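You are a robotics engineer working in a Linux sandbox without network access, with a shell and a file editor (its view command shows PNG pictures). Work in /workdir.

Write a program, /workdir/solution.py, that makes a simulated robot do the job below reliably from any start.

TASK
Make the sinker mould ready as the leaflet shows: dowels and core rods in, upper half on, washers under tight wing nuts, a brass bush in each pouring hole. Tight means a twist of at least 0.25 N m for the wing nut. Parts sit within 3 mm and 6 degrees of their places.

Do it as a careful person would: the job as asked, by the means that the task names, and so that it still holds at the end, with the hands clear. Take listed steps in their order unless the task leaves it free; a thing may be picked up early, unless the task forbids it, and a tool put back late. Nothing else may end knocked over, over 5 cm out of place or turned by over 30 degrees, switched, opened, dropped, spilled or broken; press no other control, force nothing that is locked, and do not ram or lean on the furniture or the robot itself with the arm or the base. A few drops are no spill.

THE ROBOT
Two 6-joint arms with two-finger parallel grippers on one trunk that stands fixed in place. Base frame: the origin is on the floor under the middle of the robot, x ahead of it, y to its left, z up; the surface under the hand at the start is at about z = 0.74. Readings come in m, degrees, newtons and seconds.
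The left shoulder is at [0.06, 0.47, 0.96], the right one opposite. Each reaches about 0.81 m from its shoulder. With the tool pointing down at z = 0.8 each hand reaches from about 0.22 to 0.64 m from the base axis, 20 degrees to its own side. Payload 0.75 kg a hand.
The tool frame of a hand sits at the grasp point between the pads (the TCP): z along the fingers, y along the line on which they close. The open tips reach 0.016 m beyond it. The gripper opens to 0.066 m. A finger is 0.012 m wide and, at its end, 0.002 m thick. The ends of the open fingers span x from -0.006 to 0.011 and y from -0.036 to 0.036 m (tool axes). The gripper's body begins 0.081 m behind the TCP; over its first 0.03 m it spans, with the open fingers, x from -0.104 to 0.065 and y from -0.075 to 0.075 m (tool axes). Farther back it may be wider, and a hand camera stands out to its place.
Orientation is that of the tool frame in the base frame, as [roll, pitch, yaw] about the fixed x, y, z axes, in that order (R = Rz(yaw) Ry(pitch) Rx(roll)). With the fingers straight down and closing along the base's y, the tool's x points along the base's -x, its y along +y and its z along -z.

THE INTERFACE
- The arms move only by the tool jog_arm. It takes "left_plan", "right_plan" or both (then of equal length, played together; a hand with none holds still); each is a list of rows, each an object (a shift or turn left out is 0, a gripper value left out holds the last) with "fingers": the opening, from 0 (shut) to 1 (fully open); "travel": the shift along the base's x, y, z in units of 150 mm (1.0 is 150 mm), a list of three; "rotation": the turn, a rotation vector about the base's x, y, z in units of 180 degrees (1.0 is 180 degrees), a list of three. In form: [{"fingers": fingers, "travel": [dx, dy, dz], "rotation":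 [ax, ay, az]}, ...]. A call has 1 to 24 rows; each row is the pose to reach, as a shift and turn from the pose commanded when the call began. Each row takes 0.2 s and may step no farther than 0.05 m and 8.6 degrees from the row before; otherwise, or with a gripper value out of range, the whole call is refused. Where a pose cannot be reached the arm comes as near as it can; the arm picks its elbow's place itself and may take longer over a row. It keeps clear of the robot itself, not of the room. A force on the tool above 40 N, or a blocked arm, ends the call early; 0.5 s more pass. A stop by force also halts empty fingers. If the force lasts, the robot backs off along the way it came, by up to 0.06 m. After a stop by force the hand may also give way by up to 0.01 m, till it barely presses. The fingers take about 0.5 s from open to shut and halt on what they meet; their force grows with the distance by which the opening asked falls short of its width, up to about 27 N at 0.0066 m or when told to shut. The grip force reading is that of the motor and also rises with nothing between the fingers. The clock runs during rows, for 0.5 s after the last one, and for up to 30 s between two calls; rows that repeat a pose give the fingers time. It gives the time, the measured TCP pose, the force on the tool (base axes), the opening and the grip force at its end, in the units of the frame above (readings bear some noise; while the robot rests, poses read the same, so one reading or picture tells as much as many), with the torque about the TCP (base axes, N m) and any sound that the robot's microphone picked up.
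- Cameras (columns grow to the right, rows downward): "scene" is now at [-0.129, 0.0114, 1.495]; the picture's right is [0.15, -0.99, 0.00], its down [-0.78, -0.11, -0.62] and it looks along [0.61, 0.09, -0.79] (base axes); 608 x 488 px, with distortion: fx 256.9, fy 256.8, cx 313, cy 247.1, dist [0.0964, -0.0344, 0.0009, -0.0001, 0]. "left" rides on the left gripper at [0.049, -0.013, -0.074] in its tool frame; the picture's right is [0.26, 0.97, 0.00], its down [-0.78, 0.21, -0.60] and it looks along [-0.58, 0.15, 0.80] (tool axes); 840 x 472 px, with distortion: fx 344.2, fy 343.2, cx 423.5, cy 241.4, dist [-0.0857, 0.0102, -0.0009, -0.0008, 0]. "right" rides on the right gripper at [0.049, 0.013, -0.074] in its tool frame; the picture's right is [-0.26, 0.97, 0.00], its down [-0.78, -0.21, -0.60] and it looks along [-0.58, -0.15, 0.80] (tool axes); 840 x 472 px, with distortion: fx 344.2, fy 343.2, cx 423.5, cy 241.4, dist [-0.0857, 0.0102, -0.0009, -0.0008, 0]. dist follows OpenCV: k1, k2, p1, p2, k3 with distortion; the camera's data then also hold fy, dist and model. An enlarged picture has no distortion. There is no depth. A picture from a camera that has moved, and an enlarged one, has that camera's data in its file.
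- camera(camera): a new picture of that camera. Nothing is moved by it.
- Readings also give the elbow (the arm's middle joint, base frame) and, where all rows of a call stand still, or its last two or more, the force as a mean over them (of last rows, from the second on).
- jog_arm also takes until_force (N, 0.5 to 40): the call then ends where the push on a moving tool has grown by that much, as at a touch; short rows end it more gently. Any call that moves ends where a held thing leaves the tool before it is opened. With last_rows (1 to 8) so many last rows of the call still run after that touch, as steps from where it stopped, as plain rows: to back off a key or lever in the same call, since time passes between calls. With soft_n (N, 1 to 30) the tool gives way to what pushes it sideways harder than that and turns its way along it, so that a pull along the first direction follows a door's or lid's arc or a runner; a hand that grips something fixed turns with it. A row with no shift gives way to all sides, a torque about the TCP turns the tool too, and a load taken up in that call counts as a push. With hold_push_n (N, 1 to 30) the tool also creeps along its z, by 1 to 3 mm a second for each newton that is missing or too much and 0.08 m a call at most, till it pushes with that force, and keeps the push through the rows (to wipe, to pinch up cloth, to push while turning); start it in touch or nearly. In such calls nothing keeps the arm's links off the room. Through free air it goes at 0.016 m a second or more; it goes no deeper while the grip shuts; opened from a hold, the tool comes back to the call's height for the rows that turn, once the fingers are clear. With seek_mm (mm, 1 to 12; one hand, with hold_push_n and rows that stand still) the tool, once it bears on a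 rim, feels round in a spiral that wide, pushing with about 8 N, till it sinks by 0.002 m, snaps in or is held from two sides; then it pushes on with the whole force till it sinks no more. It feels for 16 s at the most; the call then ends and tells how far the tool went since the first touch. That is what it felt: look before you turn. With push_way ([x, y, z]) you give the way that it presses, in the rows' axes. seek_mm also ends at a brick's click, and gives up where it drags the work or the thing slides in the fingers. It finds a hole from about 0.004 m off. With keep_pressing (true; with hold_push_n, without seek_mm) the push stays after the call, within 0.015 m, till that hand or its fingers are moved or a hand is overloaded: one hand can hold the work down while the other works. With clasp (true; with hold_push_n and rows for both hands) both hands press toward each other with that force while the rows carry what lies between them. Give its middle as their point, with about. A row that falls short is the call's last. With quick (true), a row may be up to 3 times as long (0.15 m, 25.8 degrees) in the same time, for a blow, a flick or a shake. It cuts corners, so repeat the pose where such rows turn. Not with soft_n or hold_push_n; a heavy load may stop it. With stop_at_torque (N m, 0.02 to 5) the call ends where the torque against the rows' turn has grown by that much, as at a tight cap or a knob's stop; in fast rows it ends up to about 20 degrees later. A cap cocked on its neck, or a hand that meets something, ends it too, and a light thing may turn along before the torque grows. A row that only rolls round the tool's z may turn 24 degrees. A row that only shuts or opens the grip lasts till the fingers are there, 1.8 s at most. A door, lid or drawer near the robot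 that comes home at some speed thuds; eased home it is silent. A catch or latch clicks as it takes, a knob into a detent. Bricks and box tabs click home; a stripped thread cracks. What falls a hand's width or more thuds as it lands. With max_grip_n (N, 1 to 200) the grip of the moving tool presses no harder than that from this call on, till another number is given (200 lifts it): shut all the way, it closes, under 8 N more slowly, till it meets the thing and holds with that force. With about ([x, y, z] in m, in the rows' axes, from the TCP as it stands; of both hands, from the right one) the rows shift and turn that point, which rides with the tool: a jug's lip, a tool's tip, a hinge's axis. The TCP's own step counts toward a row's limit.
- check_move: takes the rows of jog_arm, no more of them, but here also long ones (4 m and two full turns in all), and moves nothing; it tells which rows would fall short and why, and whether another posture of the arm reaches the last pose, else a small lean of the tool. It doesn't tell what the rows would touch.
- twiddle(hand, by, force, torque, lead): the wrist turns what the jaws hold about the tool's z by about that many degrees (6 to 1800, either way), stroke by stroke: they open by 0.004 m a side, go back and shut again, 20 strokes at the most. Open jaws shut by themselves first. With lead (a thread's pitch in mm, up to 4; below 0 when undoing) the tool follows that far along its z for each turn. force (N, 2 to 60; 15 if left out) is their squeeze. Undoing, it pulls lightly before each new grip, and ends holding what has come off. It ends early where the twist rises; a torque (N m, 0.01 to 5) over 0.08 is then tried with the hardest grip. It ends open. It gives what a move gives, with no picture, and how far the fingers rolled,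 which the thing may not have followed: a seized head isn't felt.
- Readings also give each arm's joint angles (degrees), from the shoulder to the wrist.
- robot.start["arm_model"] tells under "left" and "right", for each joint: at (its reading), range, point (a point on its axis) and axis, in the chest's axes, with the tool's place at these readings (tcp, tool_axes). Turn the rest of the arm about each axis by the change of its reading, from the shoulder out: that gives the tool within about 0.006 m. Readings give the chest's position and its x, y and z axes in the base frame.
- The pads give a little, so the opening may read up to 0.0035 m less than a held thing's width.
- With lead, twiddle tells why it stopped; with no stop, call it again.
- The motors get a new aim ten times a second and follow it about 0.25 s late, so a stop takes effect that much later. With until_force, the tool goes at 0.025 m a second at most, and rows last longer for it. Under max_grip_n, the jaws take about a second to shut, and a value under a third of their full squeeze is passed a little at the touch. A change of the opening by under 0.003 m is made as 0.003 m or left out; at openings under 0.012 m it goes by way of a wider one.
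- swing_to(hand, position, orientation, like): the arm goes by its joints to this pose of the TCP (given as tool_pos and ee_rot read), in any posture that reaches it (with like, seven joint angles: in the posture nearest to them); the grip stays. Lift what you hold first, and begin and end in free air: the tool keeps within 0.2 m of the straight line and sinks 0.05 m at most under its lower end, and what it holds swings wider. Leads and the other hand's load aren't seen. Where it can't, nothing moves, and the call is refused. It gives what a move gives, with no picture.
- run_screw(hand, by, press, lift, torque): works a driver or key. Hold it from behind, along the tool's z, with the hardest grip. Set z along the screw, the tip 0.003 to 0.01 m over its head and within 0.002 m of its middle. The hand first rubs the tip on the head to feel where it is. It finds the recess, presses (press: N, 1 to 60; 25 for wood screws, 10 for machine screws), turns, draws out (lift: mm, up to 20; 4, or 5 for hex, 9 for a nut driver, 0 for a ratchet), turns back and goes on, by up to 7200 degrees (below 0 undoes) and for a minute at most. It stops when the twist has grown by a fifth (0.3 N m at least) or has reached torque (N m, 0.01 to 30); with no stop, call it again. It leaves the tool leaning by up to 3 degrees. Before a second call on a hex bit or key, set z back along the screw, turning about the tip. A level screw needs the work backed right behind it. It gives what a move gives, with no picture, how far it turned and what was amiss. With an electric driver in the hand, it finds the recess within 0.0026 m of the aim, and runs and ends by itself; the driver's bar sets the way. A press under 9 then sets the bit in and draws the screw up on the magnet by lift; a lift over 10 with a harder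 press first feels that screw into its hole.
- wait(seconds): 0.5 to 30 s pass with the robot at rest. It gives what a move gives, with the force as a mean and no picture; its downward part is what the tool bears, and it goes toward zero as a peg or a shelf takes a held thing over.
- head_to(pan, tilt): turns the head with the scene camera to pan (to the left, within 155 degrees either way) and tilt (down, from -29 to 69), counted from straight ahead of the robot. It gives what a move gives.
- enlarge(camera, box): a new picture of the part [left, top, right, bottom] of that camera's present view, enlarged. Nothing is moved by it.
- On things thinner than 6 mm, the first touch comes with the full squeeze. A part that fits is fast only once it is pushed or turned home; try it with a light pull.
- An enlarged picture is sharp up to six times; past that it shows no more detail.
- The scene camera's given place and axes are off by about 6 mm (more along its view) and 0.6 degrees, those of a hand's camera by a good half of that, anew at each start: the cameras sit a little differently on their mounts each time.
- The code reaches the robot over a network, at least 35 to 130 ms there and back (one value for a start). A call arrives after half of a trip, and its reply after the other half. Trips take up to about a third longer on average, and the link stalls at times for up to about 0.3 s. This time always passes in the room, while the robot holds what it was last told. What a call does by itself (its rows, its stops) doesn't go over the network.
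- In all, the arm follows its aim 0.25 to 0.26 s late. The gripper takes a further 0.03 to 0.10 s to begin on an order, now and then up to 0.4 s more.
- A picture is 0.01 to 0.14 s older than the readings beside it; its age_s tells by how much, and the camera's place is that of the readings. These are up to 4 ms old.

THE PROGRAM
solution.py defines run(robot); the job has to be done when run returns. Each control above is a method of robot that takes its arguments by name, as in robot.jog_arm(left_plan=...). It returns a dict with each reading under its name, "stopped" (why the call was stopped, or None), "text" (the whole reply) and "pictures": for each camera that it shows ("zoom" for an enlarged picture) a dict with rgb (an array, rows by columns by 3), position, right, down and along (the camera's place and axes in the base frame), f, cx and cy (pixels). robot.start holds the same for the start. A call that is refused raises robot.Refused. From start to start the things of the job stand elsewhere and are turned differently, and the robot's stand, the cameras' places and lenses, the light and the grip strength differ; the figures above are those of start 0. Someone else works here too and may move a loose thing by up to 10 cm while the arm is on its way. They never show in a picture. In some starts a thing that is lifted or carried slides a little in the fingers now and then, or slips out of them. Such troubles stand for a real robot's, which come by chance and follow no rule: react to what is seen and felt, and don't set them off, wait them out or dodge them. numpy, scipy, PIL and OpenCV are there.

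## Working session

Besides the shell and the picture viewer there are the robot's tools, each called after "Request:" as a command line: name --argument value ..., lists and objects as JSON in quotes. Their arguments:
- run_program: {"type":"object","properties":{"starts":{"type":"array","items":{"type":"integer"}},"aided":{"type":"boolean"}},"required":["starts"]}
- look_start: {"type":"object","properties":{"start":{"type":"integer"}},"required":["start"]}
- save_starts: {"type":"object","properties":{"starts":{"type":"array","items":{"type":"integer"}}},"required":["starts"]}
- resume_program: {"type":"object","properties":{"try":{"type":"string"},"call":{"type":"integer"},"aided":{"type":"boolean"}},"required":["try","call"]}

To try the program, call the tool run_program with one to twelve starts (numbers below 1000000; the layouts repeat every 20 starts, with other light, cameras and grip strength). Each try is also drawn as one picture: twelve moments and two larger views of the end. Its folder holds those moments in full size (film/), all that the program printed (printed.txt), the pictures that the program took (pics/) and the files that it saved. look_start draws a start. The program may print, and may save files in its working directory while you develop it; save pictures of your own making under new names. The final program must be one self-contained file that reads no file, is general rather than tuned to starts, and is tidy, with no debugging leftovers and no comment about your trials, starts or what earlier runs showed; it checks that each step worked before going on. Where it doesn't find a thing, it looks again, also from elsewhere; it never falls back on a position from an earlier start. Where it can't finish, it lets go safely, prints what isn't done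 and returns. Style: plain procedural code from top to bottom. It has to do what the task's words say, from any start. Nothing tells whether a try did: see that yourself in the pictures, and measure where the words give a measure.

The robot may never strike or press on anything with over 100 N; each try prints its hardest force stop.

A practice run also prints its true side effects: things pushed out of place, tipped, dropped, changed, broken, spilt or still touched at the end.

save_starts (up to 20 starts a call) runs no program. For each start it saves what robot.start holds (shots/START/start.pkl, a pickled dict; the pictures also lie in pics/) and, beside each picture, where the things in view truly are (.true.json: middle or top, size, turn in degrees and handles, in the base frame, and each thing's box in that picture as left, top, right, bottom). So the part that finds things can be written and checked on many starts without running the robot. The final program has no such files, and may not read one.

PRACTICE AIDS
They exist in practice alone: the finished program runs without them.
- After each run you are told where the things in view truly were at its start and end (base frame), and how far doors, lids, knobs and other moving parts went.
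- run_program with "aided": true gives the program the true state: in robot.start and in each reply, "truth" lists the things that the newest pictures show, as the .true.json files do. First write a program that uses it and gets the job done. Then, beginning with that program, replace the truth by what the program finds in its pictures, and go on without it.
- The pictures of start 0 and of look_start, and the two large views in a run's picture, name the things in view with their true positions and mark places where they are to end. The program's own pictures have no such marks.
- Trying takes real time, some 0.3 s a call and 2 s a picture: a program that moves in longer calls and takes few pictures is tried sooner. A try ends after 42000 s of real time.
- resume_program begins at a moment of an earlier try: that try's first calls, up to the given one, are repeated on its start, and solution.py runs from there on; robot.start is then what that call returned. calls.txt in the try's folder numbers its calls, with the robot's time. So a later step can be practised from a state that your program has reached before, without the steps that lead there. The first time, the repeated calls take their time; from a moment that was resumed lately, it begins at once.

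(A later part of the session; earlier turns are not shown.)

```bash
cd /workdir; ls; wc -l src/*.py; sed -n 25,60p dev/mock.py
```

```text
bench
data
dev
m.png
pics
runs
shots
show_true.py
solution.py
src
src_bak18
src_bak32
src_bak33
src_bak36
src_bak37
src_bak41
src_bak42
start0
   167 src/p1_geom.py
    99 src/p2_forms.py
   120 src/p3_arm.py
   363 src/p4_see.py
   423 src/p5_find.py
   417 src/p6_plan.py
   176 src/p7_move.py
   517 src/p8_handle.py
   366 src/p9_job.py
  2648 total
gp=S.grip_pose
def grip_pose(job,m): job.robot.width=m.grip.width; return gp(job,m)
S.grip_pose=grip_pose
dr=S.drag; S.yielding=lambda h,q,l,p=None: yielding(h,q,l)
def drag(job,s):
    job.robot.width=.052; dr(job,s); job.base.T=pose([*s.states[-1][:2],TABLE])@spin(2,s.states[-1][2]); out.append('D')
S.drag=drag
pu=S.pick_up
def pick_up(job,m,r):
    out.append(f"{m.thing.kind[0]}{m.hand[0]}{[g is m.grip for g in GRIPS[m.thing.kind]].index(True)}({m.effort:.0f}/{m.cost:.0f})")
    if len(out)>45: raise Trouble('loop')
    return pu(job,m,r)
S.pick_up=pick_up

sa=S.slide_aside
def slide_aside(job,t):
    out.append('S'+t.kind[0]); job.robot.width=0; sa(job,t)
S.slide_aside=slide_aside
def on_stud(job,hand,nut,vague=False):
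    nut.T=raised(nut.T,-.002); return (nut.T-job.base.T@nut.stud)[2,3]
S.on_stud=on_stud
tw=S.twist
def twist(job,h): tw(job,h); return any(t.stud is not None and t.seat is None and (t.T-job.base.T@t.stud)[2,3]<.002 for t in job.things)
S.twist=twist; S.tighten=lambda *a:True; S.MOST_IDLE=3; S.forget=lambda job:None
for n in [int(a) for a in sys.argv[1:]] or SETS:
    r=Replay(n); S.forget=forget; job=new_job(r); S.forget=lambda job:None; old=pickle.load(open(f'/workdir/data/s{n}/job.pkl','rb')); job.clutter,job.front,job.scene=old.clutter,old.front,None
    job.clutter=np.where(job.clutter<TABLE-.001,job.clutter,cv2.morphologyEx(job.clutter,cv2.MORPH_CLOSE,np.ones((1,41))))
    for a,b in zip(job.things,old.things): a.T=b.T
    job.robot=Mock(job); out=[]; t=time.time()
    S.new_job=lambda r:job; S.run(job.robot)
    print(n,(job.base.T[:2,3]*1e3).round(),round(yaw_of(job.base.T)/DEG),'cpu',round(time.time()-t),'sim',round(job.robot.t),' '.join(out),flush=True)
```

```bash
cd /workdir; cat src/p8_handle.py
```

```text
# ---------------------------------------------------------------- picking up and putting down

# How far above its seat a part first meets the mould, and the points of the part that meet it (millimetres).
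ENTRY = dict(dowel=15, rod=3.5, upper=28, washer=12, nut=8, bush=7.6)
LEADS = dict(dowel=[(0, 0, -15)], rod=[(0, 0, -10), (0, 0, 37)], upper=[(x, 0, -8) for x in STUD_X],
             washer=[(0, 0, -2)], nut=[(0, 0, -10)], bush=[(0, 0, -11)])
# How far over its seat a part is let go at most, and how far down it is taken if not all the way (millimetres).
RELEASE_HEIGHT = dict(dowel=5, rod=4, upper=5, washer=9.5, nut=14, bush=4.5)
DEEP_ENOUGH = dict(rod=1.3, washer=8.5, nut=5)
# How far a part that has been let into its seat may be from it.
SEAT_PLAY = {kind: doubt(np.array([0.4, 1.2 if kind == "rod" else 0.4, 2.5]), 0.5) for kind in PARTS}
# The wrist's strokes on a wing nut: the fingers go some way before they meet the wings.
WING_PLAY = 43 * DEG
STROKE, STROKE_END = np.pi + WING_PLAY, 160 * DEG
ROUND_HUB, CLEAR_OF_WINGS = 22 * MM, 58 * MM
# The torque (N m) to which a nut is tightened; it leaves a margin for the friction in the wrist.
TIGHT = 0.5
# The force (N) from which on a pull can't be the friction in the arm's joints.
PULL_FELT = 6.5


def opening_for(room, T, width):
    """The widest opening for which the finger tips have room at T."""
    spaces = np.array([tip_room(room.tips, T[None], width, play)[0] for play in PLAYS])
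    return width + PLAYS[np.argmax(spaces > min(spaces.max(), 0) - MM)]


def grip_pose(job, move):
    """The tool's pose for a move's grip, with the finger tips just clear of the ground, and the opening to come with."""
    room, T = room_of(job, move.thing), move.thing.T @ move.turn @ move.grip.T
    opening = opening_for(room, T, move.grip.width)
    space = tip_room(room.plain.ravel(), T[None], move.grip.width, opening - move.grip.width)[0]
    return lifted(job, move.hand, T, np.clip(0.7 * MM - space, 0, LEEWAY)), opening


def come_down(job, hand, T, point):
    """Lowers a point of the tool the last centimetre, making up for what the first steps missed."""
    extra = np.zeros(3)
    for height in (11, 7, 3, 0, 0, 0):
        goal = lifted(job, hand, T, height * MM)
        creep(job, hand, pose(extra) @ goal, point)
        off = apply(tool_of(job, hand), point) - apply(goal, point)
        if not height and off[2] < 0.6 * MM:
            break
        extra -= off * ([0.4, 0.4, 0] if height else [0, 0, 0.8])


def is_gripping(arm):
    return arm.opening > arm.asked + 0.7 * MM


def check_loose(job, hand, thing):
    """Looks at a thing before it is touched; a part that fits poorly where it was is made out anew."""
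    view = look(job, hand, thing)
    if not follow_up(job, view, thing, (0.7, 1.5), (3, 6)) and (thing.kind in LARGE or not identify(job, view, thing)):
        thing.sure = False
        raise Trouble(f"the {thing.kind} is not where it was")
    if thing.kind == "nut":
        settle(job, thing)


def find_held(job, hand, view):
    """Tells whether a view shows how the held part sits in the hand."""
    thing = job.arms[hand].held
    if not is_gripping(job.arms[hand]):
        raise Trouble(f"the {thing.kind} has slipped out of the hand")
    return bool(follow_up(job, view, thing, (0.4, 1.5), (2.5, 9)))


def still_serves(job, move):
    """Looks at a part from the hand's present place and tells whether the move to take it still stands."""
    before = grip_pose(job, move)[0]
    check_loose(job, move.hand, move.thing)
    moved = gap(grip_pose(job, move)[0], before)
    costs = grip_costs(job, room_of(job, move.thing), [move.thing.T], move.turn[None], [move.grip])[0]
    return np.linalg.norm(moved / np.repeat([0.02, 0.4], 3)) < 1 and costs[0, HANDS.index(move.hand), 0] < move.effort + 2


def come_near(job, move):
    """Takes a hand to just over the part of a move; tells whether two looks on the way bear the move out."""
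    T, opening = grip_pose(job, move)
    travel(job, move.hand, lifted(job, move.hand, T, 0.05), opening)
    if not still_serves(job, move):
        return False
    glide(job, move.hand, lifted(job, move.hand, grip_pose(job, move)[0], 0.016))
    if still_serves(job, move):
        return True
    lift(job, move.hand, 0.03)
    return False


def pick_up(job, move, route):
    """Takes a part and tells in which hand; the move is chosen anew if a closer look speaks against it."""
    thing = move.thing
    thing.tries += 1
    for _ in range(4):
        if come_near(job, move):
            break
        move = best_move(job, thing, route)
        if move.cost == np.inf:
            raise Trouble(f"no grip for the {thing.kind}")
    else:
        raise Trouble(f"no steady grip for the {thing.kind}")
    hand, arm = move.hand, job.arms[move.hand]
    T, opening = grip_pose(job, move)
    set_jaws(job, hand, opening)
    come_down(job, hand, T, TIP)
    set_jaws(job, hand, 0)
    thing.sure = thing.surveyed = False
    for board in known(job, *BOARDS):
        if np.linalg.norm((board.T - T)[:2, 3]) < 0.18:
            shake(job, board, 0.3, 0.1)
    if not (is_gripping(arm) and -4.5 * MM < arm.opening - move.grip.width < 3 * MM):
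        set_jaws(job, hand, opening)
        raise Trouble(f"the fingers missed the {thing.kind}")
    meant = inverse(move.grip.T)
    held = nudge(meant, gap(inverse(tool_of(job, hand)) @ thing.T @ move.turn, meant) * [1, 0, 1, 0, 1, 0])
    believe(job, thing, held, doubt(0.8, 8 if thing.kind == "nut" else 2.5), hand)
    arm.held, arm.grip, arm.load = thing, move.grip, move.grip.load
    lift(job, hand, 0.045, 7 * MM)
    find_held(job, hand, look(job, hand))
    return hand


def let_go(job, hand):
    """Opens the hand and draws it up; the part has been entered where it should come to rest, and is looked for there."""
    arm = job.arms[hand]
    thing, T = arm.held, tool_of(job, hand)
    arm.held, arm.load = None, 0
    if thing.kind == "upper":
        follow(job, hand, [arm.q])
    set_jaws(job, hand, opening_for(room_of(job, thing), T, arm.grip.width))
    if is_rolled(T):
        glide(job, hand, pose(T[:3, 2] * [-0.026, -0.026, -0.002]) @ T, 7 * MM)
    lift(job, hand, 0.04, 7 * MM)
    thing.sure = bool(follow_up(job, look(job, hand, thing), thing, (0.3, 1), (3, 10)))


def set_down(job, hand, route, index, turned):
    """Lets a held part go at a place of its route, from which it falls into that place's rest."""
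    thing, goal, rest = job.arms[hand].held, route.places[index] @ turned, route.rests[index] @ turned
    travel(job, hand, lifted(job, hand, goal @ inverse(thing.T), 0.04))
    glide(job, hand, lifted(job, hand, goal @ inverse(thing.T), 0.018))
    height = -0.5 * MM if find_held(job, hand, look(job, hand)) else 3 * MM
    come_down(job, hand, raised(goal, height) @ inverse(thing.T), thing.T[:3, 3])
    rest = nudge(rest, np.r_[gap(place_of(job, thing), goal)[:2], 0, 0, 0, 0])
    believe(job, thing, rest, doubt(0.8, 2), sway=np.diag([1, 1, 0, 0, 0, 1]) @ tool_sway(job, hand, rest[:3, 3]))
    let_go(job, hand)


def misfit(job, thing, seat):
    """How far each leading point of a part is from where it belongs."""
    leads = np.array(LEADS[thing.kind]) * MM
    return apply(place_of(job, thing), leads) - apply(job.base.T @ seat, leads)


def over_seat(job, thing, seat, height):
    """The tool's pose that holds a part some millimetres over a seat; a nut keeps the heading that it has."""
    goal = raised(job.base.T @ seat, height * MM)
    if thing.kind == "nut":
        goal = goal @ spin(2, yaw_of(inverse(goal) @ place_of(job, thing)))
    return goal @ inverse(thing.T)


def hold_over(job, hand, seat, height):
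    thing = job.arms[hand].held
    creep(job, hand, over_seat(job, thing, seat, height), apply(thing.T, np.mean(LEADS[thing.kind], 0) * MM))


def check_both(job, hand):
    """Finds the mould and, as it tells, the held part in one picture.

    The upper half hides the mould from the hand's own camera, so there the scene camera helps out.
    """
    thing, view = job.arms[hand].held, look(job, hand, job.base)
    seen = find_held(job, hand, view)
    if thing.kind == "upper":
        view = glance(job, job.base.T[:3, 3] + 0.04 * EZ)
    if not follow_up(job, view, job.base, (0.3, 0.1), (2.5, 1.5)):
        raise Trouble("the mould is not where it was")
    if thing.kind == "upper":
        sight(job, view, thing)
    return seen


def line_up(job, hand, seat, extra):
    """Brings a held part just over where it enters a seat; extra gathers what the aim has to lead by."""
    thing, seen = job.arms[hand].held, False
    height = ENTRY[thing.kind] + 2.5
    for tries in range(8):
        for more in (6, 3, 0):
            hold_over(job, hand, pose(extra) @ seat, height + more)
        seen = seen or check_both(job, hand)
        if not seen and tries > 1:
            raise Trouble(f"the {thing.kind} is not seen in the hand")
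        off = misfit(job, thing, seat) @ job.base.T[:3, :3] - height * MM * EZ
        if seen and np.linalg.norm(off[:, :2], axis=1).max() < (0.4 + 0.07 * tries) * MM:
            break
        extra -= off.mean(0) * (0.6 if tries else 0.3)


def is_in(job, thing, seat):
    """Whether a held part is far enough into a seat to be let go."""
    off = misfit(job, thing, seat) / MM
    return off[:, 2].max() < RELEASE_HEIGHT[thing.kind] and np.abs(off[:, :2]).max() < 4


def lower(job, hand, aim, seat):
    """Lowers a held part step by step until it is in its seat or stays behind."""
    thing = job.arms[hand].held
    wanted = ENTRY[thing.kind] - 1
    for step in range(10):
        hold_over(job, hand, aim, wanted)
        height = misfit(job, thing, seat)[:, 2].mean() / MM
        if height < DEEP_ENOUGH.get(thing.kind, 0.8) or height > wanted + 4.5:
            break
        wanted = max(wanted - (3 if step < 2 else 5), min(wanted - 3, -1))


def feel_in(job, hand):
    """Lets a held part that bears on a rim feel round for its hole and sink into it."""
    arm = job.arms[hand]
    note_readings(job, job.robot.jog_arm(**{hand + "_plan": [{}, {}]}, hold_push_n=6, seek_mm=3, push_way=[0, 0, -1]))
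    arm.way = np.zeros(6)
    swing(job, hand, aim_for(arm, hand, arm.q, arm.q))
    check_both(job, hand)


def insert(job, hand, seat):
    """Lowers a held part into its seat, with a new aim each time that it does not find its way in."""
    thing, extra = job.arms[hand].held, np.zeros(3)
    entry = ENTRY[thing.kind]
    travel(job, hand, lifted(job, hand, job.base.T @ seat @ inverse(thing.T), (entry + 25) * MM))
    check_both(job, hand)
    glide(job, hand, over_seat(job, thing, seat, entry + 6), 6 * MM)
    for tries in range(6):
        aim = pose(np.r_[job.dice.normal(size=2), 0] * 0.1 * tries * MM) @ seat
        line_up(job, hand, aim, extra)
        lower(job, hand, pose(extra) @ aim, seat)
        for _ in range(dict(upper=3, dowel=1, bush=1, washer=tries // 2).get(thing.kind, 0)):
            if not is_in(job, thing, seat):
                feel_in(job, hand)
        if is_in(job, thing, seat):
            return
    raise Trouble(f"the {thing.kind} does not go in")


def note_seat(job, thing, seats):
    """Enters a part as seated if it is seen in one of some seats, and tells so."""
    local = inverse(job.base.T) @ thing.T
    leeway = np.array([1.5, 2.5, 4] if thing.kind == "rod" else [2.5, 2.5, 2.5]) * MM
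    for seat in seats if thing.sure else ():
        askew = np.linalg.norm(gap(local, seat)[3:]) if thing.kind == "upper" else angle_between(local[:3, 2], seat[:3, 2])
        if np.linalg.norm(gap(local, seat)[:3] / leeway) < 1 and askew < (1 if thing.kind == "upper" else 5) * DEG:
            thing.seat = local
            job.base.kind = "mould" if thing.kind == "upper" else job.base.kind
            carry_along(job)
    return thing.seat is not None


def sticks(job, upper):
    """Whether the upper half is over its seat, but higher at one end."""
    off = misfit(job, upper, SEATS["upper"][0])
    return upper.sure and np.abs(off[:, :2]).max() < 3 * MM and 2.5 * MM < off[:, 2].max() and off[:, 2].min() < 10 * MM


def set_finger(job, thing, point):
    """Sets shut fingers on a point that is given in the axes of a thing, and tells with which hand."""
    hand, T = pose_over(job, apply(thing.T, point), TIP[2], 0)
    if hand is None:
        raise Trouble(f"no finger gets at the {thing.kind}")
    travel(job, hand, lifted(job, hand, T, 0.04), FULL_OPENING)
    if not follow_up(job, look(job, hand, thing), thing, (0.7, 1.5), (3, 3)):
        thing.sure = False
        raise Trouble(f"the {thing.kind} is not where it was")
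    set_jaws(job, hand, 0)
    T = pose(apply(thing.T, point), T[:3, :3]) @ pose(-TIP)
    glide(job, hand, lifted(job, hand, T, 0.016))
    come_down(job, hand, T, TIP)
    thing.sure = thing.surveyed = False
    return hand


def press_down(job, upper):
    """Presses on the higher end of the upper half, and looks at it again."""
    hand = set_finger(job, upper, np.array([np.sign(upper.T[2, 0]) * 84, -6, 8]) * MM)
    arm = job.arms[hand]
    push = yielding(hand, arm.q, 0, -12 * EZ) - yielding(hand, arm.q, 0)
    path = [arm.q] * 3 + line_to(job, hand, raised(tool_of(job, hand), -3 * MM), 4 * MM)
    aims = [aim_for(arm, hand, q, last) + min(1, i / 3) * push for i, (q, last) in enumerate(zip(path[1:], path), 1)]
    send(job, hand, aims + aims[-1:] * 2)
    lift(job, hand, 0.045)
    set_jaws(job, hand, FULL_OPENING)
    upper.sure = bool(follow_up(job, look(job, hand, upper), upper, (0.3, 0.5), (3, 3)))


def push_aside(job, thing):
    """Pushes a part along the ground to where there is more room."""
    thing.tries += 1
    start, end = best_push(job, thing)
    hand = set_finger(job, thing, apply(inverse(thing.T), start))
    glide(job, hand, pose(end - start) @ tool_of(job, hand), 5 * MM)
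    thing.T = pose((end - thing.T[:3, 3]) * [1, 1, 0]) @ thing.T
    glide(job, hand, pose(4 * MM * unit(start - end)) @ tool_of(job, hand))
    lift(job, hand, 0.045)


# ---------------------------------------------------------------- the wing nuts

def find_on_stud(job, view, nut, seat, vague):
    """Tells whether a view shows a nut on a stud, about as it is believed to be or else turned any way."""
    def try_at(yaw, play, least):
        spread = doubt(np.array([0.2, 0.2, play]), np.array([0.3, 0.3, 9]))
        believe_on_base(job, nut, seat @ pose(np.clip(local[2, 3], 0, 8 * MM) * EZ) @ spin(2, yaw), spread)
        return sight(job, view, nut, least=least) or Record(support=0, good=False)

    local = inverse(job.base.T @ seat) @ nut.T
    if not vague and try_at(yaw_of(local), 0.6, 0.6).good:
        return True
    return try_at(max(np.arange(0, 180, 18) * DEG, key=lambda yaw: try_at(yaw, 3, 1).support), 3, None).good


def is_on_stud(job, view, nut):
    """Tells whether a nut that is believed to lie near a stud is on it, and enters it so."""
    before = nut.T
    for seat in SEATS["nut"] if job.base.kind == "mould" else ():
        if np.linalg.norm((job.base.T @ seat - before)[:2, 3]) < 0.03:
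            nut.T = raised(job.base.T @ seat, 5 * MM)
            if find_on_stud(job, view, nut, seat, vague=True):
                nut.stud = seat
                return True
            believe(job, nut, before, doubt(5, 5))
    return False


def on_stud(job, hand, nut, vague=False):
    """Looks at a nut on its stud and gives its height over the seat."""
    view = look(job, hand, job.base)
    if not follow_up(job, view, job.base, (0.2, 0.1), (2.5, 1.5)):
        raise Trouble("the mould is not where it was")
    if not find_on_stud(job, view, nut, nut.stud, vague):
        nut.stud = None
        lose(job, nut)
        raise Trouble("the nut is not on its stud")
    return nut.T[2, 3] - (job.base.T @ nut.stud)[2, 3]


def over_stud(job, nut, height):
    """The tool's pose on the stud's axis and square to the wings, with the tips at a height over the nut's seat."""
    return job.base.T @ nut.stud @ spin(2, yaw_of(inverse(job.base.T) @ nut.T)) @ pose(height * EZ) @ DOWN @ pose(-TIP * EZ)


def wound_back(job, hand, T):
    """T turned by half turns so that the wrist has a whole stroke ahead of it."""
    roll, first = readings_for(job, hand, T)[0][5], STROKE_END - STROKE - 20 * DEG
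    return T @ spin(2, (roll - first) % np.pi + first - roll)


def straddle(job, hand, nut):
    """Sets the open hand round the nut, ready for a stroke."""
    arm = job.arms[hand]
    for _ in range(4):
        T = wound_back(job, hand, over_stud(job, nut, -4 * MM))
        roll = readings_for(job, hand, T)[0][5]
        if abs(roll - arm.q[5]) > 15 * DEG:
            swing(job, hand, np.r_[arm.aim[:5], roll])
        off = apply(tool_of(job, hand), TIP * EZ) - apply(T, TIP * EZ)
        if np.linalg.norm(off * [1, 1, 0.5]) < 1.5 * MM:
            break
        creep(job, hand, T, TIP * EZ)


def twist(job, hand):
    """Rolls the wrist clockwise to the end of its stroke; tells whether it met a resistance before."""
    arm = job.arms[hand]
    for _ in range(6):
        axis, angles = chain(hand, arm.aim)[0][:3, 2], np.arange(8 * DEG, min(STROKE_END + 4 * DEG - arm.aim[5], 3), 8 * DEG)
        if not len(angles):
            break
        rows = [dict(rotation=list(axis * angle / np.pi)) for angle in angles]
        reply = job.robot.jog_arm(**{hand + "_plan": rows}, stop_at_torque=0.3)
        stopped = reply["stopped"] or ""
        if "torque" in stopped or "left the tool" in stopped:
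            note_readings(job, reply)
            swing(job, hand, np.r_[arm.aim[:5], arm.q[5]])
            if "torque" in stopped:
                return True
        else:
            take_reply(job, hand, reply)
            arm.aim = arm.aim + angles[-1] * np.eye(6)[5]
    return False


def tighten(job, hand):
    """Presses on the wings until the wrist steadily bears the torque that is wanted; tells whether it came to that."""
    arm, torques = job.arms[hand], [0]
    while len(torques) < 16 and arm.q[5] < JOINT_HIGH[5] - 4 * DEG and min(torques[-2:]) < TIGHT:
        swing(job, hand, np.r_[arm.aim[:5], arm.q[5] + 4 * DEG])
        torques.append(arm.torque)
    swing(job, hand, np.r_[arm.aim[:5], arm.q[5] - 3 * DEG])
    return min(torques[-2:]) >= TIGHT


def has_caught(job, hand):
    """Tells by a light pull whether the thread holds the nut."""
    T = tool_of(job, hand)
    for height in (3, 6):
        creep(job, hand, raised(T, height * MM))
        if job.arms[hand].force[2] < -PULL_FELT:
            return True
    return False


def start_nut(job, hand, seat):
    """Sets a held nut on its stud, gives it its first turn and lets go."""
    arm = job.arms[hand]
    nut = arm.held
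    for _ in range(4):
        roll = readings_for(job, hand, job.base.T @ seat @ inverse(nut.T))[0][5]
        insert(job, hand, seat @ spin(2, roll + STROKE_END))
        twist(job, hand)
        if has_caught(job, hand):
            break
        lift(job, hand, 0.02)
    else:
        raise Trouble("the nut does not catch")
    local = seat @ pose(7 * MM * EZ) @ spin(2, yaw_of(inverse(job.base.T) @ place_of(job, nut)))
    believe_on_base(job, nut, local, doubt(1, 1))
    arm.held, nut.stud = None, seat
    set_jaws(job, hand, CLEAR_OF_WINGS)
    creep(job, hand, tool_of(job, hand))


def run_down(job, nut):
    """Turns a started nut down by its wings between loose fingers, and tightens it."""
    above = over_stud(job, nut, 0.025)
    hand = min(HANDS, key=lambda hand: strain(job, hand, np.array([wound_back(job, hand, above)]))[0] + job.arms[hand].parked)
    if np.linalg.norm((tool_of(job, hand) - above)[:3, 3]) > 0.04:
        travel(job, hand, wound_back(job, hand, above), CLEAR_OF_WINGS)
    heights = [on_stud(job, hand, nut, vague=True)]
    while len(heights) < 28 and (len(heights) < 9 or heights[-1] < max(heights[-7:]) - MM):
        straddle(job, hand, nut)
        heights.append(on_stud(job, hand, nut))
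        straddle(job, hand, nut)
        set_jaws(job, hand, ROUND_HUB)
        tight = twist(job, hand) and tighten(job, hand)
        nut.T = pose(nut.T[:3, 3]) @ spin(2, yaw_of(tool_of(job, hand)) + WING_PLAY)
        set_jaws(job, hand, CLEAR_OF_WINGS)
        if tight:
            lift(job, hand, 0.03)
            on_stud(job, hand, nut)
            nut.sure = True
            if note_seat(job, nut, [nut.stud]):
                return
            break
    raise Trouble("the nut does not go down")


# ---------------------------------------------------------------- drawing the base

HARDEST_PULL = 28


def compliance(hand, q):
    T, points, axes = chain(hand, q)
    J = np.cross(axes, T[:3, 3] - points).T
    return J / STIFFNESS @ J.T


def draw_along(job, stroke, goal):
    """Eases the weight of the gripped base and leads the finger tips to a goal, pulling as hard as it takes."""
    hand, arm = stroke.hand, job.arms[stroke.hand]
    first, in_vain = tool_of(job, hand), 0
    pull, easing = 4 * unit(goal - apply(first, TIP)[:2]), -3 if abs(first[2, 1]) > 0.1 else 3
    for _ in range(len(stroke.states) + 8):
        T = tool_of(job, hand)
        step = goal - apply(T, TIP)[:2]
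        if np.linalg.norm(step) < 6 * MM or arm.opening < 0.045 or in_vain > 2:
            break
        step *= min(1, 0.012 / np.linalg.norm(step))
        wanted = pose(np.r_[apply(T, TIP)[:2] + step, apply(first, TIP)[2]]) @ spin(2, yaw_of(T @ inverse(first)))
        q = solve(job, hand, wanted @ pose(R=first[:3, :3]) @ pose(-TIP))
        aim = q + yielding(hand, q, 0, np.r_[pull, easing]) + np.sign(q - arm.q) * FRICTION_LAG * [1, 1, 1, 0, 0, 0]
        send(job, hand, [(aim + arm.aim) / 2, aim, aim])
        moved = (apply(tool_of(job, hand), TIP) - apply(T, TIP))[:2]
        pull = pull + 0.8 * np.linalg.solve(compliance(hand, q)[:2, :2], step - moved)
        in_vain += np.linalg.norm(pull) > HARDEST_PULL and np.linalg.norm(moved) < 2 * MM
        pull *= min(1, HARDEST_PULL / np.linalg.norm(pull))


def drag(job, stroke):
    """Takes the base by one end, draws it along a stroke and finds it again; a stroke that fails is not tried again."""
    hand, arm, base = stroke.hand, job.arms[stroke.hand], job.base
    travel(job, hand, lifted(job, hand, base.T @ stroke.grip, 0.06), FULL_OPENING)
    check_loose(job, hand, base)
    glide(job, hand, lifted(job, hand, base.T @ stroke.grip, 0.025))
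    glide(job, hand, base.T @ stroke.grip, 6 * MM)
    set_jaws(job, hand, 0)
    held, before = inverse(tool_of(job, hand)) @ base.T, state_of(base.T)
    start, goal = (on_base(state, stroke.end * DRAG_X, BLOCK_Y * MM) for state in (before, stroke.states[-1]))
    try:
        draw_along(job, stroke, goal)
    except Trouble as trouble:
        print(trouble)
    for _ in range(2):
        send(job, hand, [arm.q + yielding(hand, arm.q, 0)] * 2)
    believe(job, base, base_poses(state_of(tool_of(job, hand) @ held)), doubt(0.01, 0.01))
    for board in known(job, *BOARDS):
        shake(job, board, 1, 0.3)
    set_jaws(job, hand, FULL_OPENING)
    lift(job, hand, 0.07)
    if not follow_up(job, look(job, hand, base), base, (7, 3.5), (14, 7)):
        raise Trouble("the base is not where it was drawn")
    if np.linalg.norm(on_base(state_of(base.T), stroke.end * DRAG_X, BLOCK_Y * MM) - start) < 0.3 * np.linalg.norm(goal - start):
        job.vain.append((before, stroke.end, unit(goal - start)))
```

```bash
cd /workdir; cat src/p9_job.py
```

```text
# ---------------------------------------------------------------- knowing where everything is

GOOD_AGREEMENT = 0.75


def new_job(robot):
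    job = Record(robot=robot, arms={}, things=[], front=0.22, clutter=np.full(MAP_SIZE, TABLE, np.float32),
                 dice=np.random.default_rng(0), strokes=0, vain=[], drawn_to=np.zeros(3))
    for kind in FITTINGS[:3] + tuple(kind for kind, count in PARTS.items() for _ in range(count)):
        first = FIRST_THING + 6 * len(job.things)
        job.things.append(Record(kind=kind, slot=slice(first, first + 6), T=None, hand=None, seat=None, stud=None, tries=0))
    job.base = job.things[0]
    for hand in HANDS:
        read = read_pose(robot.start, hand)
        job.arms[hand] = Record(read=read, mount=inverse(read) @ camera_pose(robot.start["pictures"][hand]),
                                aim=joints_for(hand, read)[0], held=None, load=0, asked=FULL_OPENING, astray=True, parked=False)
    forget(job)
    note_readings(job, robot.start)
    return job


def forget(job):
    """Goes back to what is known without any picture, but for the rough places of the large things."""
    job.error, job.P = np.zeros(FIRST_THING), np.zeros((job.things[-1].slot.stop,) * 2)
    job.green, job.hints, job.mistakes, job.calibrated = {}, [], [], False
    job.P[SCENE, SCENE] = doubt(6, 0.55)
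    for hand in HANDS:
        job.P[ZEROS[hand], ZEROS[hand]] = np.diag(np.array([0.8, 0.4, 0.4, 2.6, 2.6, 2.6]) * DEG) ** 2
        job.P[STAND[hand], STAND[hand]] = doubt(np.array([9, 3, 2]), np.array([0.3, 0.4, 0.05]))
        job.P[LOCAL[hand], LOCAL[hand]] = LOCAL_DOUBT
        job.P[MOUNT[hand], MOUNT[hand]] = doubt(np.array([3, 3.2, 4.5]), 0.3)
    for thing in job.things:
        thing.sure = thing.surveyed = False
        if thing.T is not None and thing.kind in LARGE:
            shake(job, thing, 5, 1)
        else:
            thing.T = None
    carry_along(job)


def survey(job):
    """With the hands out of the way, checks each thing's place in the scene camera's view and looks for the missing."""
    for hand in HANDS:
        park(job, hand)
    job.scene = None
    view = job.scene = scene_view(job)
    for thing in known(job, *LARGE):
        if not follow_up(job, view, thing, (1, 0.4), (5, 2.5)):
            lose(job, thing)
    for thing in loose(job):
        found = thing.stud is None and sight(job, view, thing)
        if found and not found.good:
            lose(job, thing)
    job.front = front_edge(job, view)
    discover(job, view)
    chart_clutter(job, view)
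    for thing in known(job):
        thing.surveyed = True


def study_fingers(job, views):
    """Learns where a hand's camera sits from its dark fingers, which stand out best in the brightest of its views."""
    brightest = {name: np.max([getattr(view, name) for view in views], 0) for name in ("smooth", "level")}
    view = Record(**{**vars(views[-1]), **brightest})
    for finger in fingers_of(job, view.camera):
        sight(job, view, finger)


def study_all(job, views):
    """Learns from a hand's first views, trying other orders of them if they don't come to agree."""
    def memory():
        return job.error.copy(), job.P.copy(), [thing.T for thing in job.things]

    def recall(error, P, places):
        job.error, job.P = error.copy(), P.copy()
        for thing, T in zip(job.things, places):
            thing.T = T

    before, outcomes = memory(), []
    order = sorted(views, key=lambda view: -sum(weight ** 0.5 for _, weight in large_in(job, view)))
    for first in range(len(views)):
        recall(*before)
        fits = [found for view in order[first:] + order[:first] for found in study(job, view, rough=True)]
        large_in(job, views[-1])
        outcomes.append((sum(found.weight * found.support for found in fits) / sum([found.weight for found in fits], 1), memory()))
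        if outcomes[-1][0] > GOOD_AGREEMENT:
            break
    recall(*max(outcomes, key=lambda outcome: outcome[0])[1])


def calibrate(job):
    """Shows each hand's camera the bench from several sides, which tells how the arm differs from its readings."""
    for hand, side in zip(HANDS, (1, -1)):
        arm, views, mounts = job.arms[hand], [], []
        for x, y, yaw, lean in ((0.36, 0.13, -140, 0), (0.4, 0.1, -70, -20), (0.42, 0.3, -20, -30),
                                (0.42, 0.35, 50, 15), (0.4, 0.2, 100, 0)):
            travel(job, hand, pose([x, side * y, TABLE + 0.16]) @ spin(2, side * yaw * DEG) @ spin(1, lean * DEG) @ DOWN)
            views.append(hand_view(job, hand))
            mounts.append(gap(inverse(arm.read) @ views[-1].read, arm.mount))
        arm.mount = nudge(arm.mount, np.mean(mounts, 0))
        study_fingers(job, views)
        study_all(job, views)
    job.calibrated = True
    chart_clutter(job, job.scene)


def view_from_above(job, point, distance=0.075, anew=False):
    """Takes a hand over a point and gives its view, if one gets there."""
    hand, T = pose_over(job, point, distance, FULL_OPENING, anew)
    if hand is None:
        return None
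    travel(job, hand, T, FULL_OPENING)
    return look(job, hand)


def inspect(job, thing):
    """Takes a close look at a part, from two sides if need be; one that is not there counts as missing."""
    for anew in (False, True):
        view = view_from_above(job, thing.T[:3, 3], anew=anew)
        if view and (follow_up(job, view, thing, (1, 1), (5, 4)) if thing.kind == "upper" else
                     thing.kind == "nut" and is_on_stud(job, view, thing) or identify(job, view, thing)):
            thing.sure = True
            break
    else:
        job.mistakes.append((thing.kind, thing.T[:3, 3]))
        thing.T, thing.surveyed = None, False
    if view:
        discover(job, view)


def inspect_all(job):
    """Inspects each part that has not had a close look since it moved, and the places where missing ones last were."""
    last = SHOULDER["right"]
    for _ in range(50):
        things = [thing for thing in loose(job) if not thing.sure and thing.stud is None]
        if things:
            thing = min(things, key=lambda thing: np.linalg.norm(thing.T[:3, 3] - last))
            last = thing.T[:3, 3]
            inspect(job, thing)
        elif job.hints:
            kind, T = job.hints.pop()
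            T[2, 3] = floor_under(job, lambda _: T[:3, 3]) + 0.01
            taken = any(np.linalg.norm((thing.T - T)[:2, 3]) < 0.01 for thing in loose(job, kind))
            if kind in PARTS and missing(job, kind) and not taken:
                believe(job, missing(job, kind)[0], T, doubt(5, 5))


def search_bench(job, kind):
    """Goes over the bench with the hands' cameras until nothing of a kind is missing."""
    job.mistakes = []
    for x, way in ((job.front + 0.08, 1), (job.front + 0.22, -1)):
        for y in np.arange(-0.52, 0.53, 0.13) * way:
            view = missing(job, kind) and view_from_above(job, np.array([x, y, TABLE + 0.02]), 0.11, anew=True)
            if view:
                discover(job, view)
                inspect_all(job)


def take_stock(job):
    survey(job)
    if not job.calibrated:
        calibrate(job)
    for thing in job.things[:3]:
        if thing.T is None:
            search_bench(job, thing.kind)
    if job.base.T is None:
        raise Trouble("the mould is not found")
    inspect_all(job)


# ---------------------------------------------------------------- the job

# How often a part is picked up, the base is drawn, and a trouble may follow another with no part seated between them.
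MOST_TRIES, MOST_STROKES, MOST_IDLE = 14, 20, 12


def free_seats(job, kind):
    taken = [thing.seat for thing in job.things if thing.kind == kind and thing.seat is not None]
    return [seat for seat in SEATS[kind] if all(np.linalg.norm(gap(seat, other)[:3]) > 0.01 for other in taken)]


def move_part(job, things, seats, barred=0):
    """Takes one of some parts a step toward one of the seats, or to a parking place; tells whether any has a grip."""
    kind = things[0].kind
    route = plan_route(job, kind, [job.base.T @ seat for seat in seats], barred)
    move = min((best_move(job, thing, route) for thing in things), key=lambda move: move.cost - 20 * lies_on_mould(job, move.thing))
    if move.cost == np.inf:
        return False
    thing, hand = move.thing, pick_up(job, move, route)
    index, turned = best_place(job, hand, route)
    if index >= len(seats):
        set_down(job, hand, route, index, turned)
    elif kind == "nut":
        start_nut(job, hand, seats[index])
    else:
        insert(job, hand, seats[index] @ turned)
        believe_on_base(job, thing, seats[index] @ turned, SEAT_PLAY[kind])
        let_go(job, hand)
        for _ in range(3):
            if kind == "upper" and sticks(job, thing):
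                press_down(job, thing)
        if not note_seat(job, thing, seats):
            raise Trouble(f"the {kind} does not sit right")
    return True


def make_room(job, things):
    """Helps with parts that can't be taken to a free seat: frees another seat, or takes a neighbour or a part aside."""
    def distance(other):
        return min(np.linalg.norm((other.T - thing.T)[:2, 3]) for thing in things) - FORMS[other.kind].radius

    kind = things[0].kind
    seats = free_seats(job, kind)
    for other in known(job, kind) if kind in ("dowel", "rod", "bush") else ():
        seat = other.seat
        if seat is not None and other.tries < MOST_TRIES:
            other.seat = None
            route = plan_route(job, kind, [job.base.T @ seat])
            if any(best_move(job, thing, route).cost < np.inf for thing in things) and move_part(job, [other], seats):
                return
            other.seat = seat
    barred = sum(np.linalg.norm(MAP_POINTS - thing.T[:2, 3], axis=-1) < 0.08 for thing in things).astype(np.float32)
    for other in sorted((other for other in loose(job) if other not in things), key=distance):
        if distance(other) < 0.015 and other.stud is None and move_part(job, [other], [], barred):
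            return
    push_aside(job, min(things, key=lambda thing: thing.tries))


def search_seats(job, kind):
    """Looks whether a part that is missing is in a seat after all."""
    for seat in free_seats(job, kind):
        for thing in missing(job, kind)[:1]:
            view = view_from_above(job, (job.base.T @ seat)[:3, 3], anew=True)
            believe_on_base(job, thing, seat, SEAT_PLAY[kind])
            if view and (is_on_stud(job, view, thing) if kind == "nut" else follow_up(job, view, thing, (0.3, 1), (1, 3))):
                thing.sure = True
            else:
                thing.T = None


def search_mould(job, kind):
    """Looks for a missing part all over the mould."""
    for x, y in product((-0.1, -0.035, 0.035, 0.1), (-0.03, 0.025)):
        if not loose(job, kind):
            job.hints.append((kind, job.base.T @ pose([x, y, 0])))
            inspect_all(job)


def fit_kind(job, kind):
    """Takes all parts of a kind to their seats."""
    while free_seats(job, kind):
        inspect_all(job)
        for search_there in (search_seats, search_mould, search_bench):
            if not loose(job, kind):
                search_there(job, kind)
        if kind != "nut" and any(note_seat(job, thing, free_seats(job, kind)) for thing in loose(job, kind)):
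            continue
        things = [thing for thing in loose(job, kind) if thing.tries < MOST_TRIES]
        started = [thing for thing in things if thing.stud is not None]
        if not things:
            raise Trouble(f"no {kind} is to be had")
        if started:
            run_down(job, started[0])
        elif not move_part(job, things, free_seats(job, kind)):
            make_room(job, things)


def bring_mould_near(job):
    """Draws the base to where the hands can work on it, after taking the parts on its way aside."""
    before = job.strokes
    while job.strokes < MOST_STROKES and np.linalg.norm(job.base.T[:3, 3] - job.drawn_to) > 0.02:
        strokes = plan_drags(job)
        if not strokes:
            job.drawn_to = job.base.T[:3, 3]
            break
        swept = swept_cells(strokes)
        in_way = [thing for thing in loose(job) if swept.ravel()[cells_of(apply(thing.T, FORMS[thing.kind].point))].any()]
        if not any(move_part(job, [thing], [], cv2.dilate(swept, disc(10))) for thing in in_way if not thing.tries):
            job.strokes += 1
            drag(job, strokes[0])
        inspect_all(job)
    if job.strokes > before:
        take_stock(job)


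def check_seated(job, kind):
    """Looks whether the seated parts of a kind still sit right; one that does not is loose again."""
    view = None
    for thing in sorted(known(job, kind), key=lambda thing: thing.seat[0, 3]):
        seat = min(SEATS[kind], key=lambda seat: np.linalg.norm(gap(seat, thing.seat)[:3]))
        local = seat @ spin(2, yaw_of(inverse(seat) @ thing.seat))
        for tries in range(view is None, 3):
            view = view_from_above(job, (job.base.T @ seat)[:3, 3], anew=tries > 1) if tries else view
            believe_on_base(job, thing, local, SEAT_PLAY[kind])
            thing.sure = not view or bool(follow_up(job, view, thing, (0.3, 1), (3, 10)))
            if note_seat(job, thing, [seat]):
                break
        else:
            thing.sure = False
            raise Trouble(f"a {kind} has left its seat")


def free_hand(job, hand):
    """After a trouble, lifts a hand clear and has it set down what it still holds."""
    arm = job.arms[hand]
    if arm.held and not is_gripping(arm):
        lose(job, arm.held)
        arm.held, arm.load = None, 0
    if not arm.held and is_gripping(arm):
        set_jaws(job, hand, arm.opening + 6 * MM)
    arm.astray |= not arm.parked
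    regain(job, hand)
    if arm.held:
        find_held(job, hand, look(job, hand))
        try:
            route = plan_route(job, arm.held.kind, [])
            place = best_place(job, hand, route)
        except Trouble:
            route = plan_route(job, arm.held.kind, [], tilts=[pose(R=place_of(job, arm.held)[:3, :3])])
            place = best_place(job, hand, route)
        set_down(job, hand, route, *place)


def do_job(job):
    take_stock(job)
    bring_mould_near(job)
    for kind in PARTS:
        if kind == "upper" and any(not lies_on_mould(job, upper) for upper in loose(job, kind)):
            check_seated(job, "dowel")
            check_seated(job, "rod")
        fit_kind(job, kind)
    check_seated(job, "bush")


def clear_hands(job):
    for _ in range(4):
        try:
            for hand in HANDS:
                free_hand(job, hand)
            for hand in HANDS:
                park(job, hand)
            return
        except (Trouble, job.robot.Refused) as trouble:
            print(trouble)


def run(robot):
    job = new_job(robot)
    robot.head_to(pan=0, tilt=52)
    most_left, idle = np.inf, 0
    while idle < MOST_IDLE:
        try:
            do_job(job)
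            break
        except (Trouble, robot.Refused) as trouble:
            print(trouble)
        left = sum(len(free_seats(job, kind)) for kind in PARTS)
        most_left, idle = min(left, most_left), 0 if left < most_left else idle + 1
        clear_hands(job)
        if idle % 4 == 3 and not any(arm.held for arm in job.arms.values()):
            forget(job)
    clear_hands(job)
    undone = [f"{len(free_seats(job, kind))} {kind}" for kind in PARTS if free_seats(job, kind)]
    print("Not in place: " + ", ".join(undone) if undone else "The mould is ready.")
```

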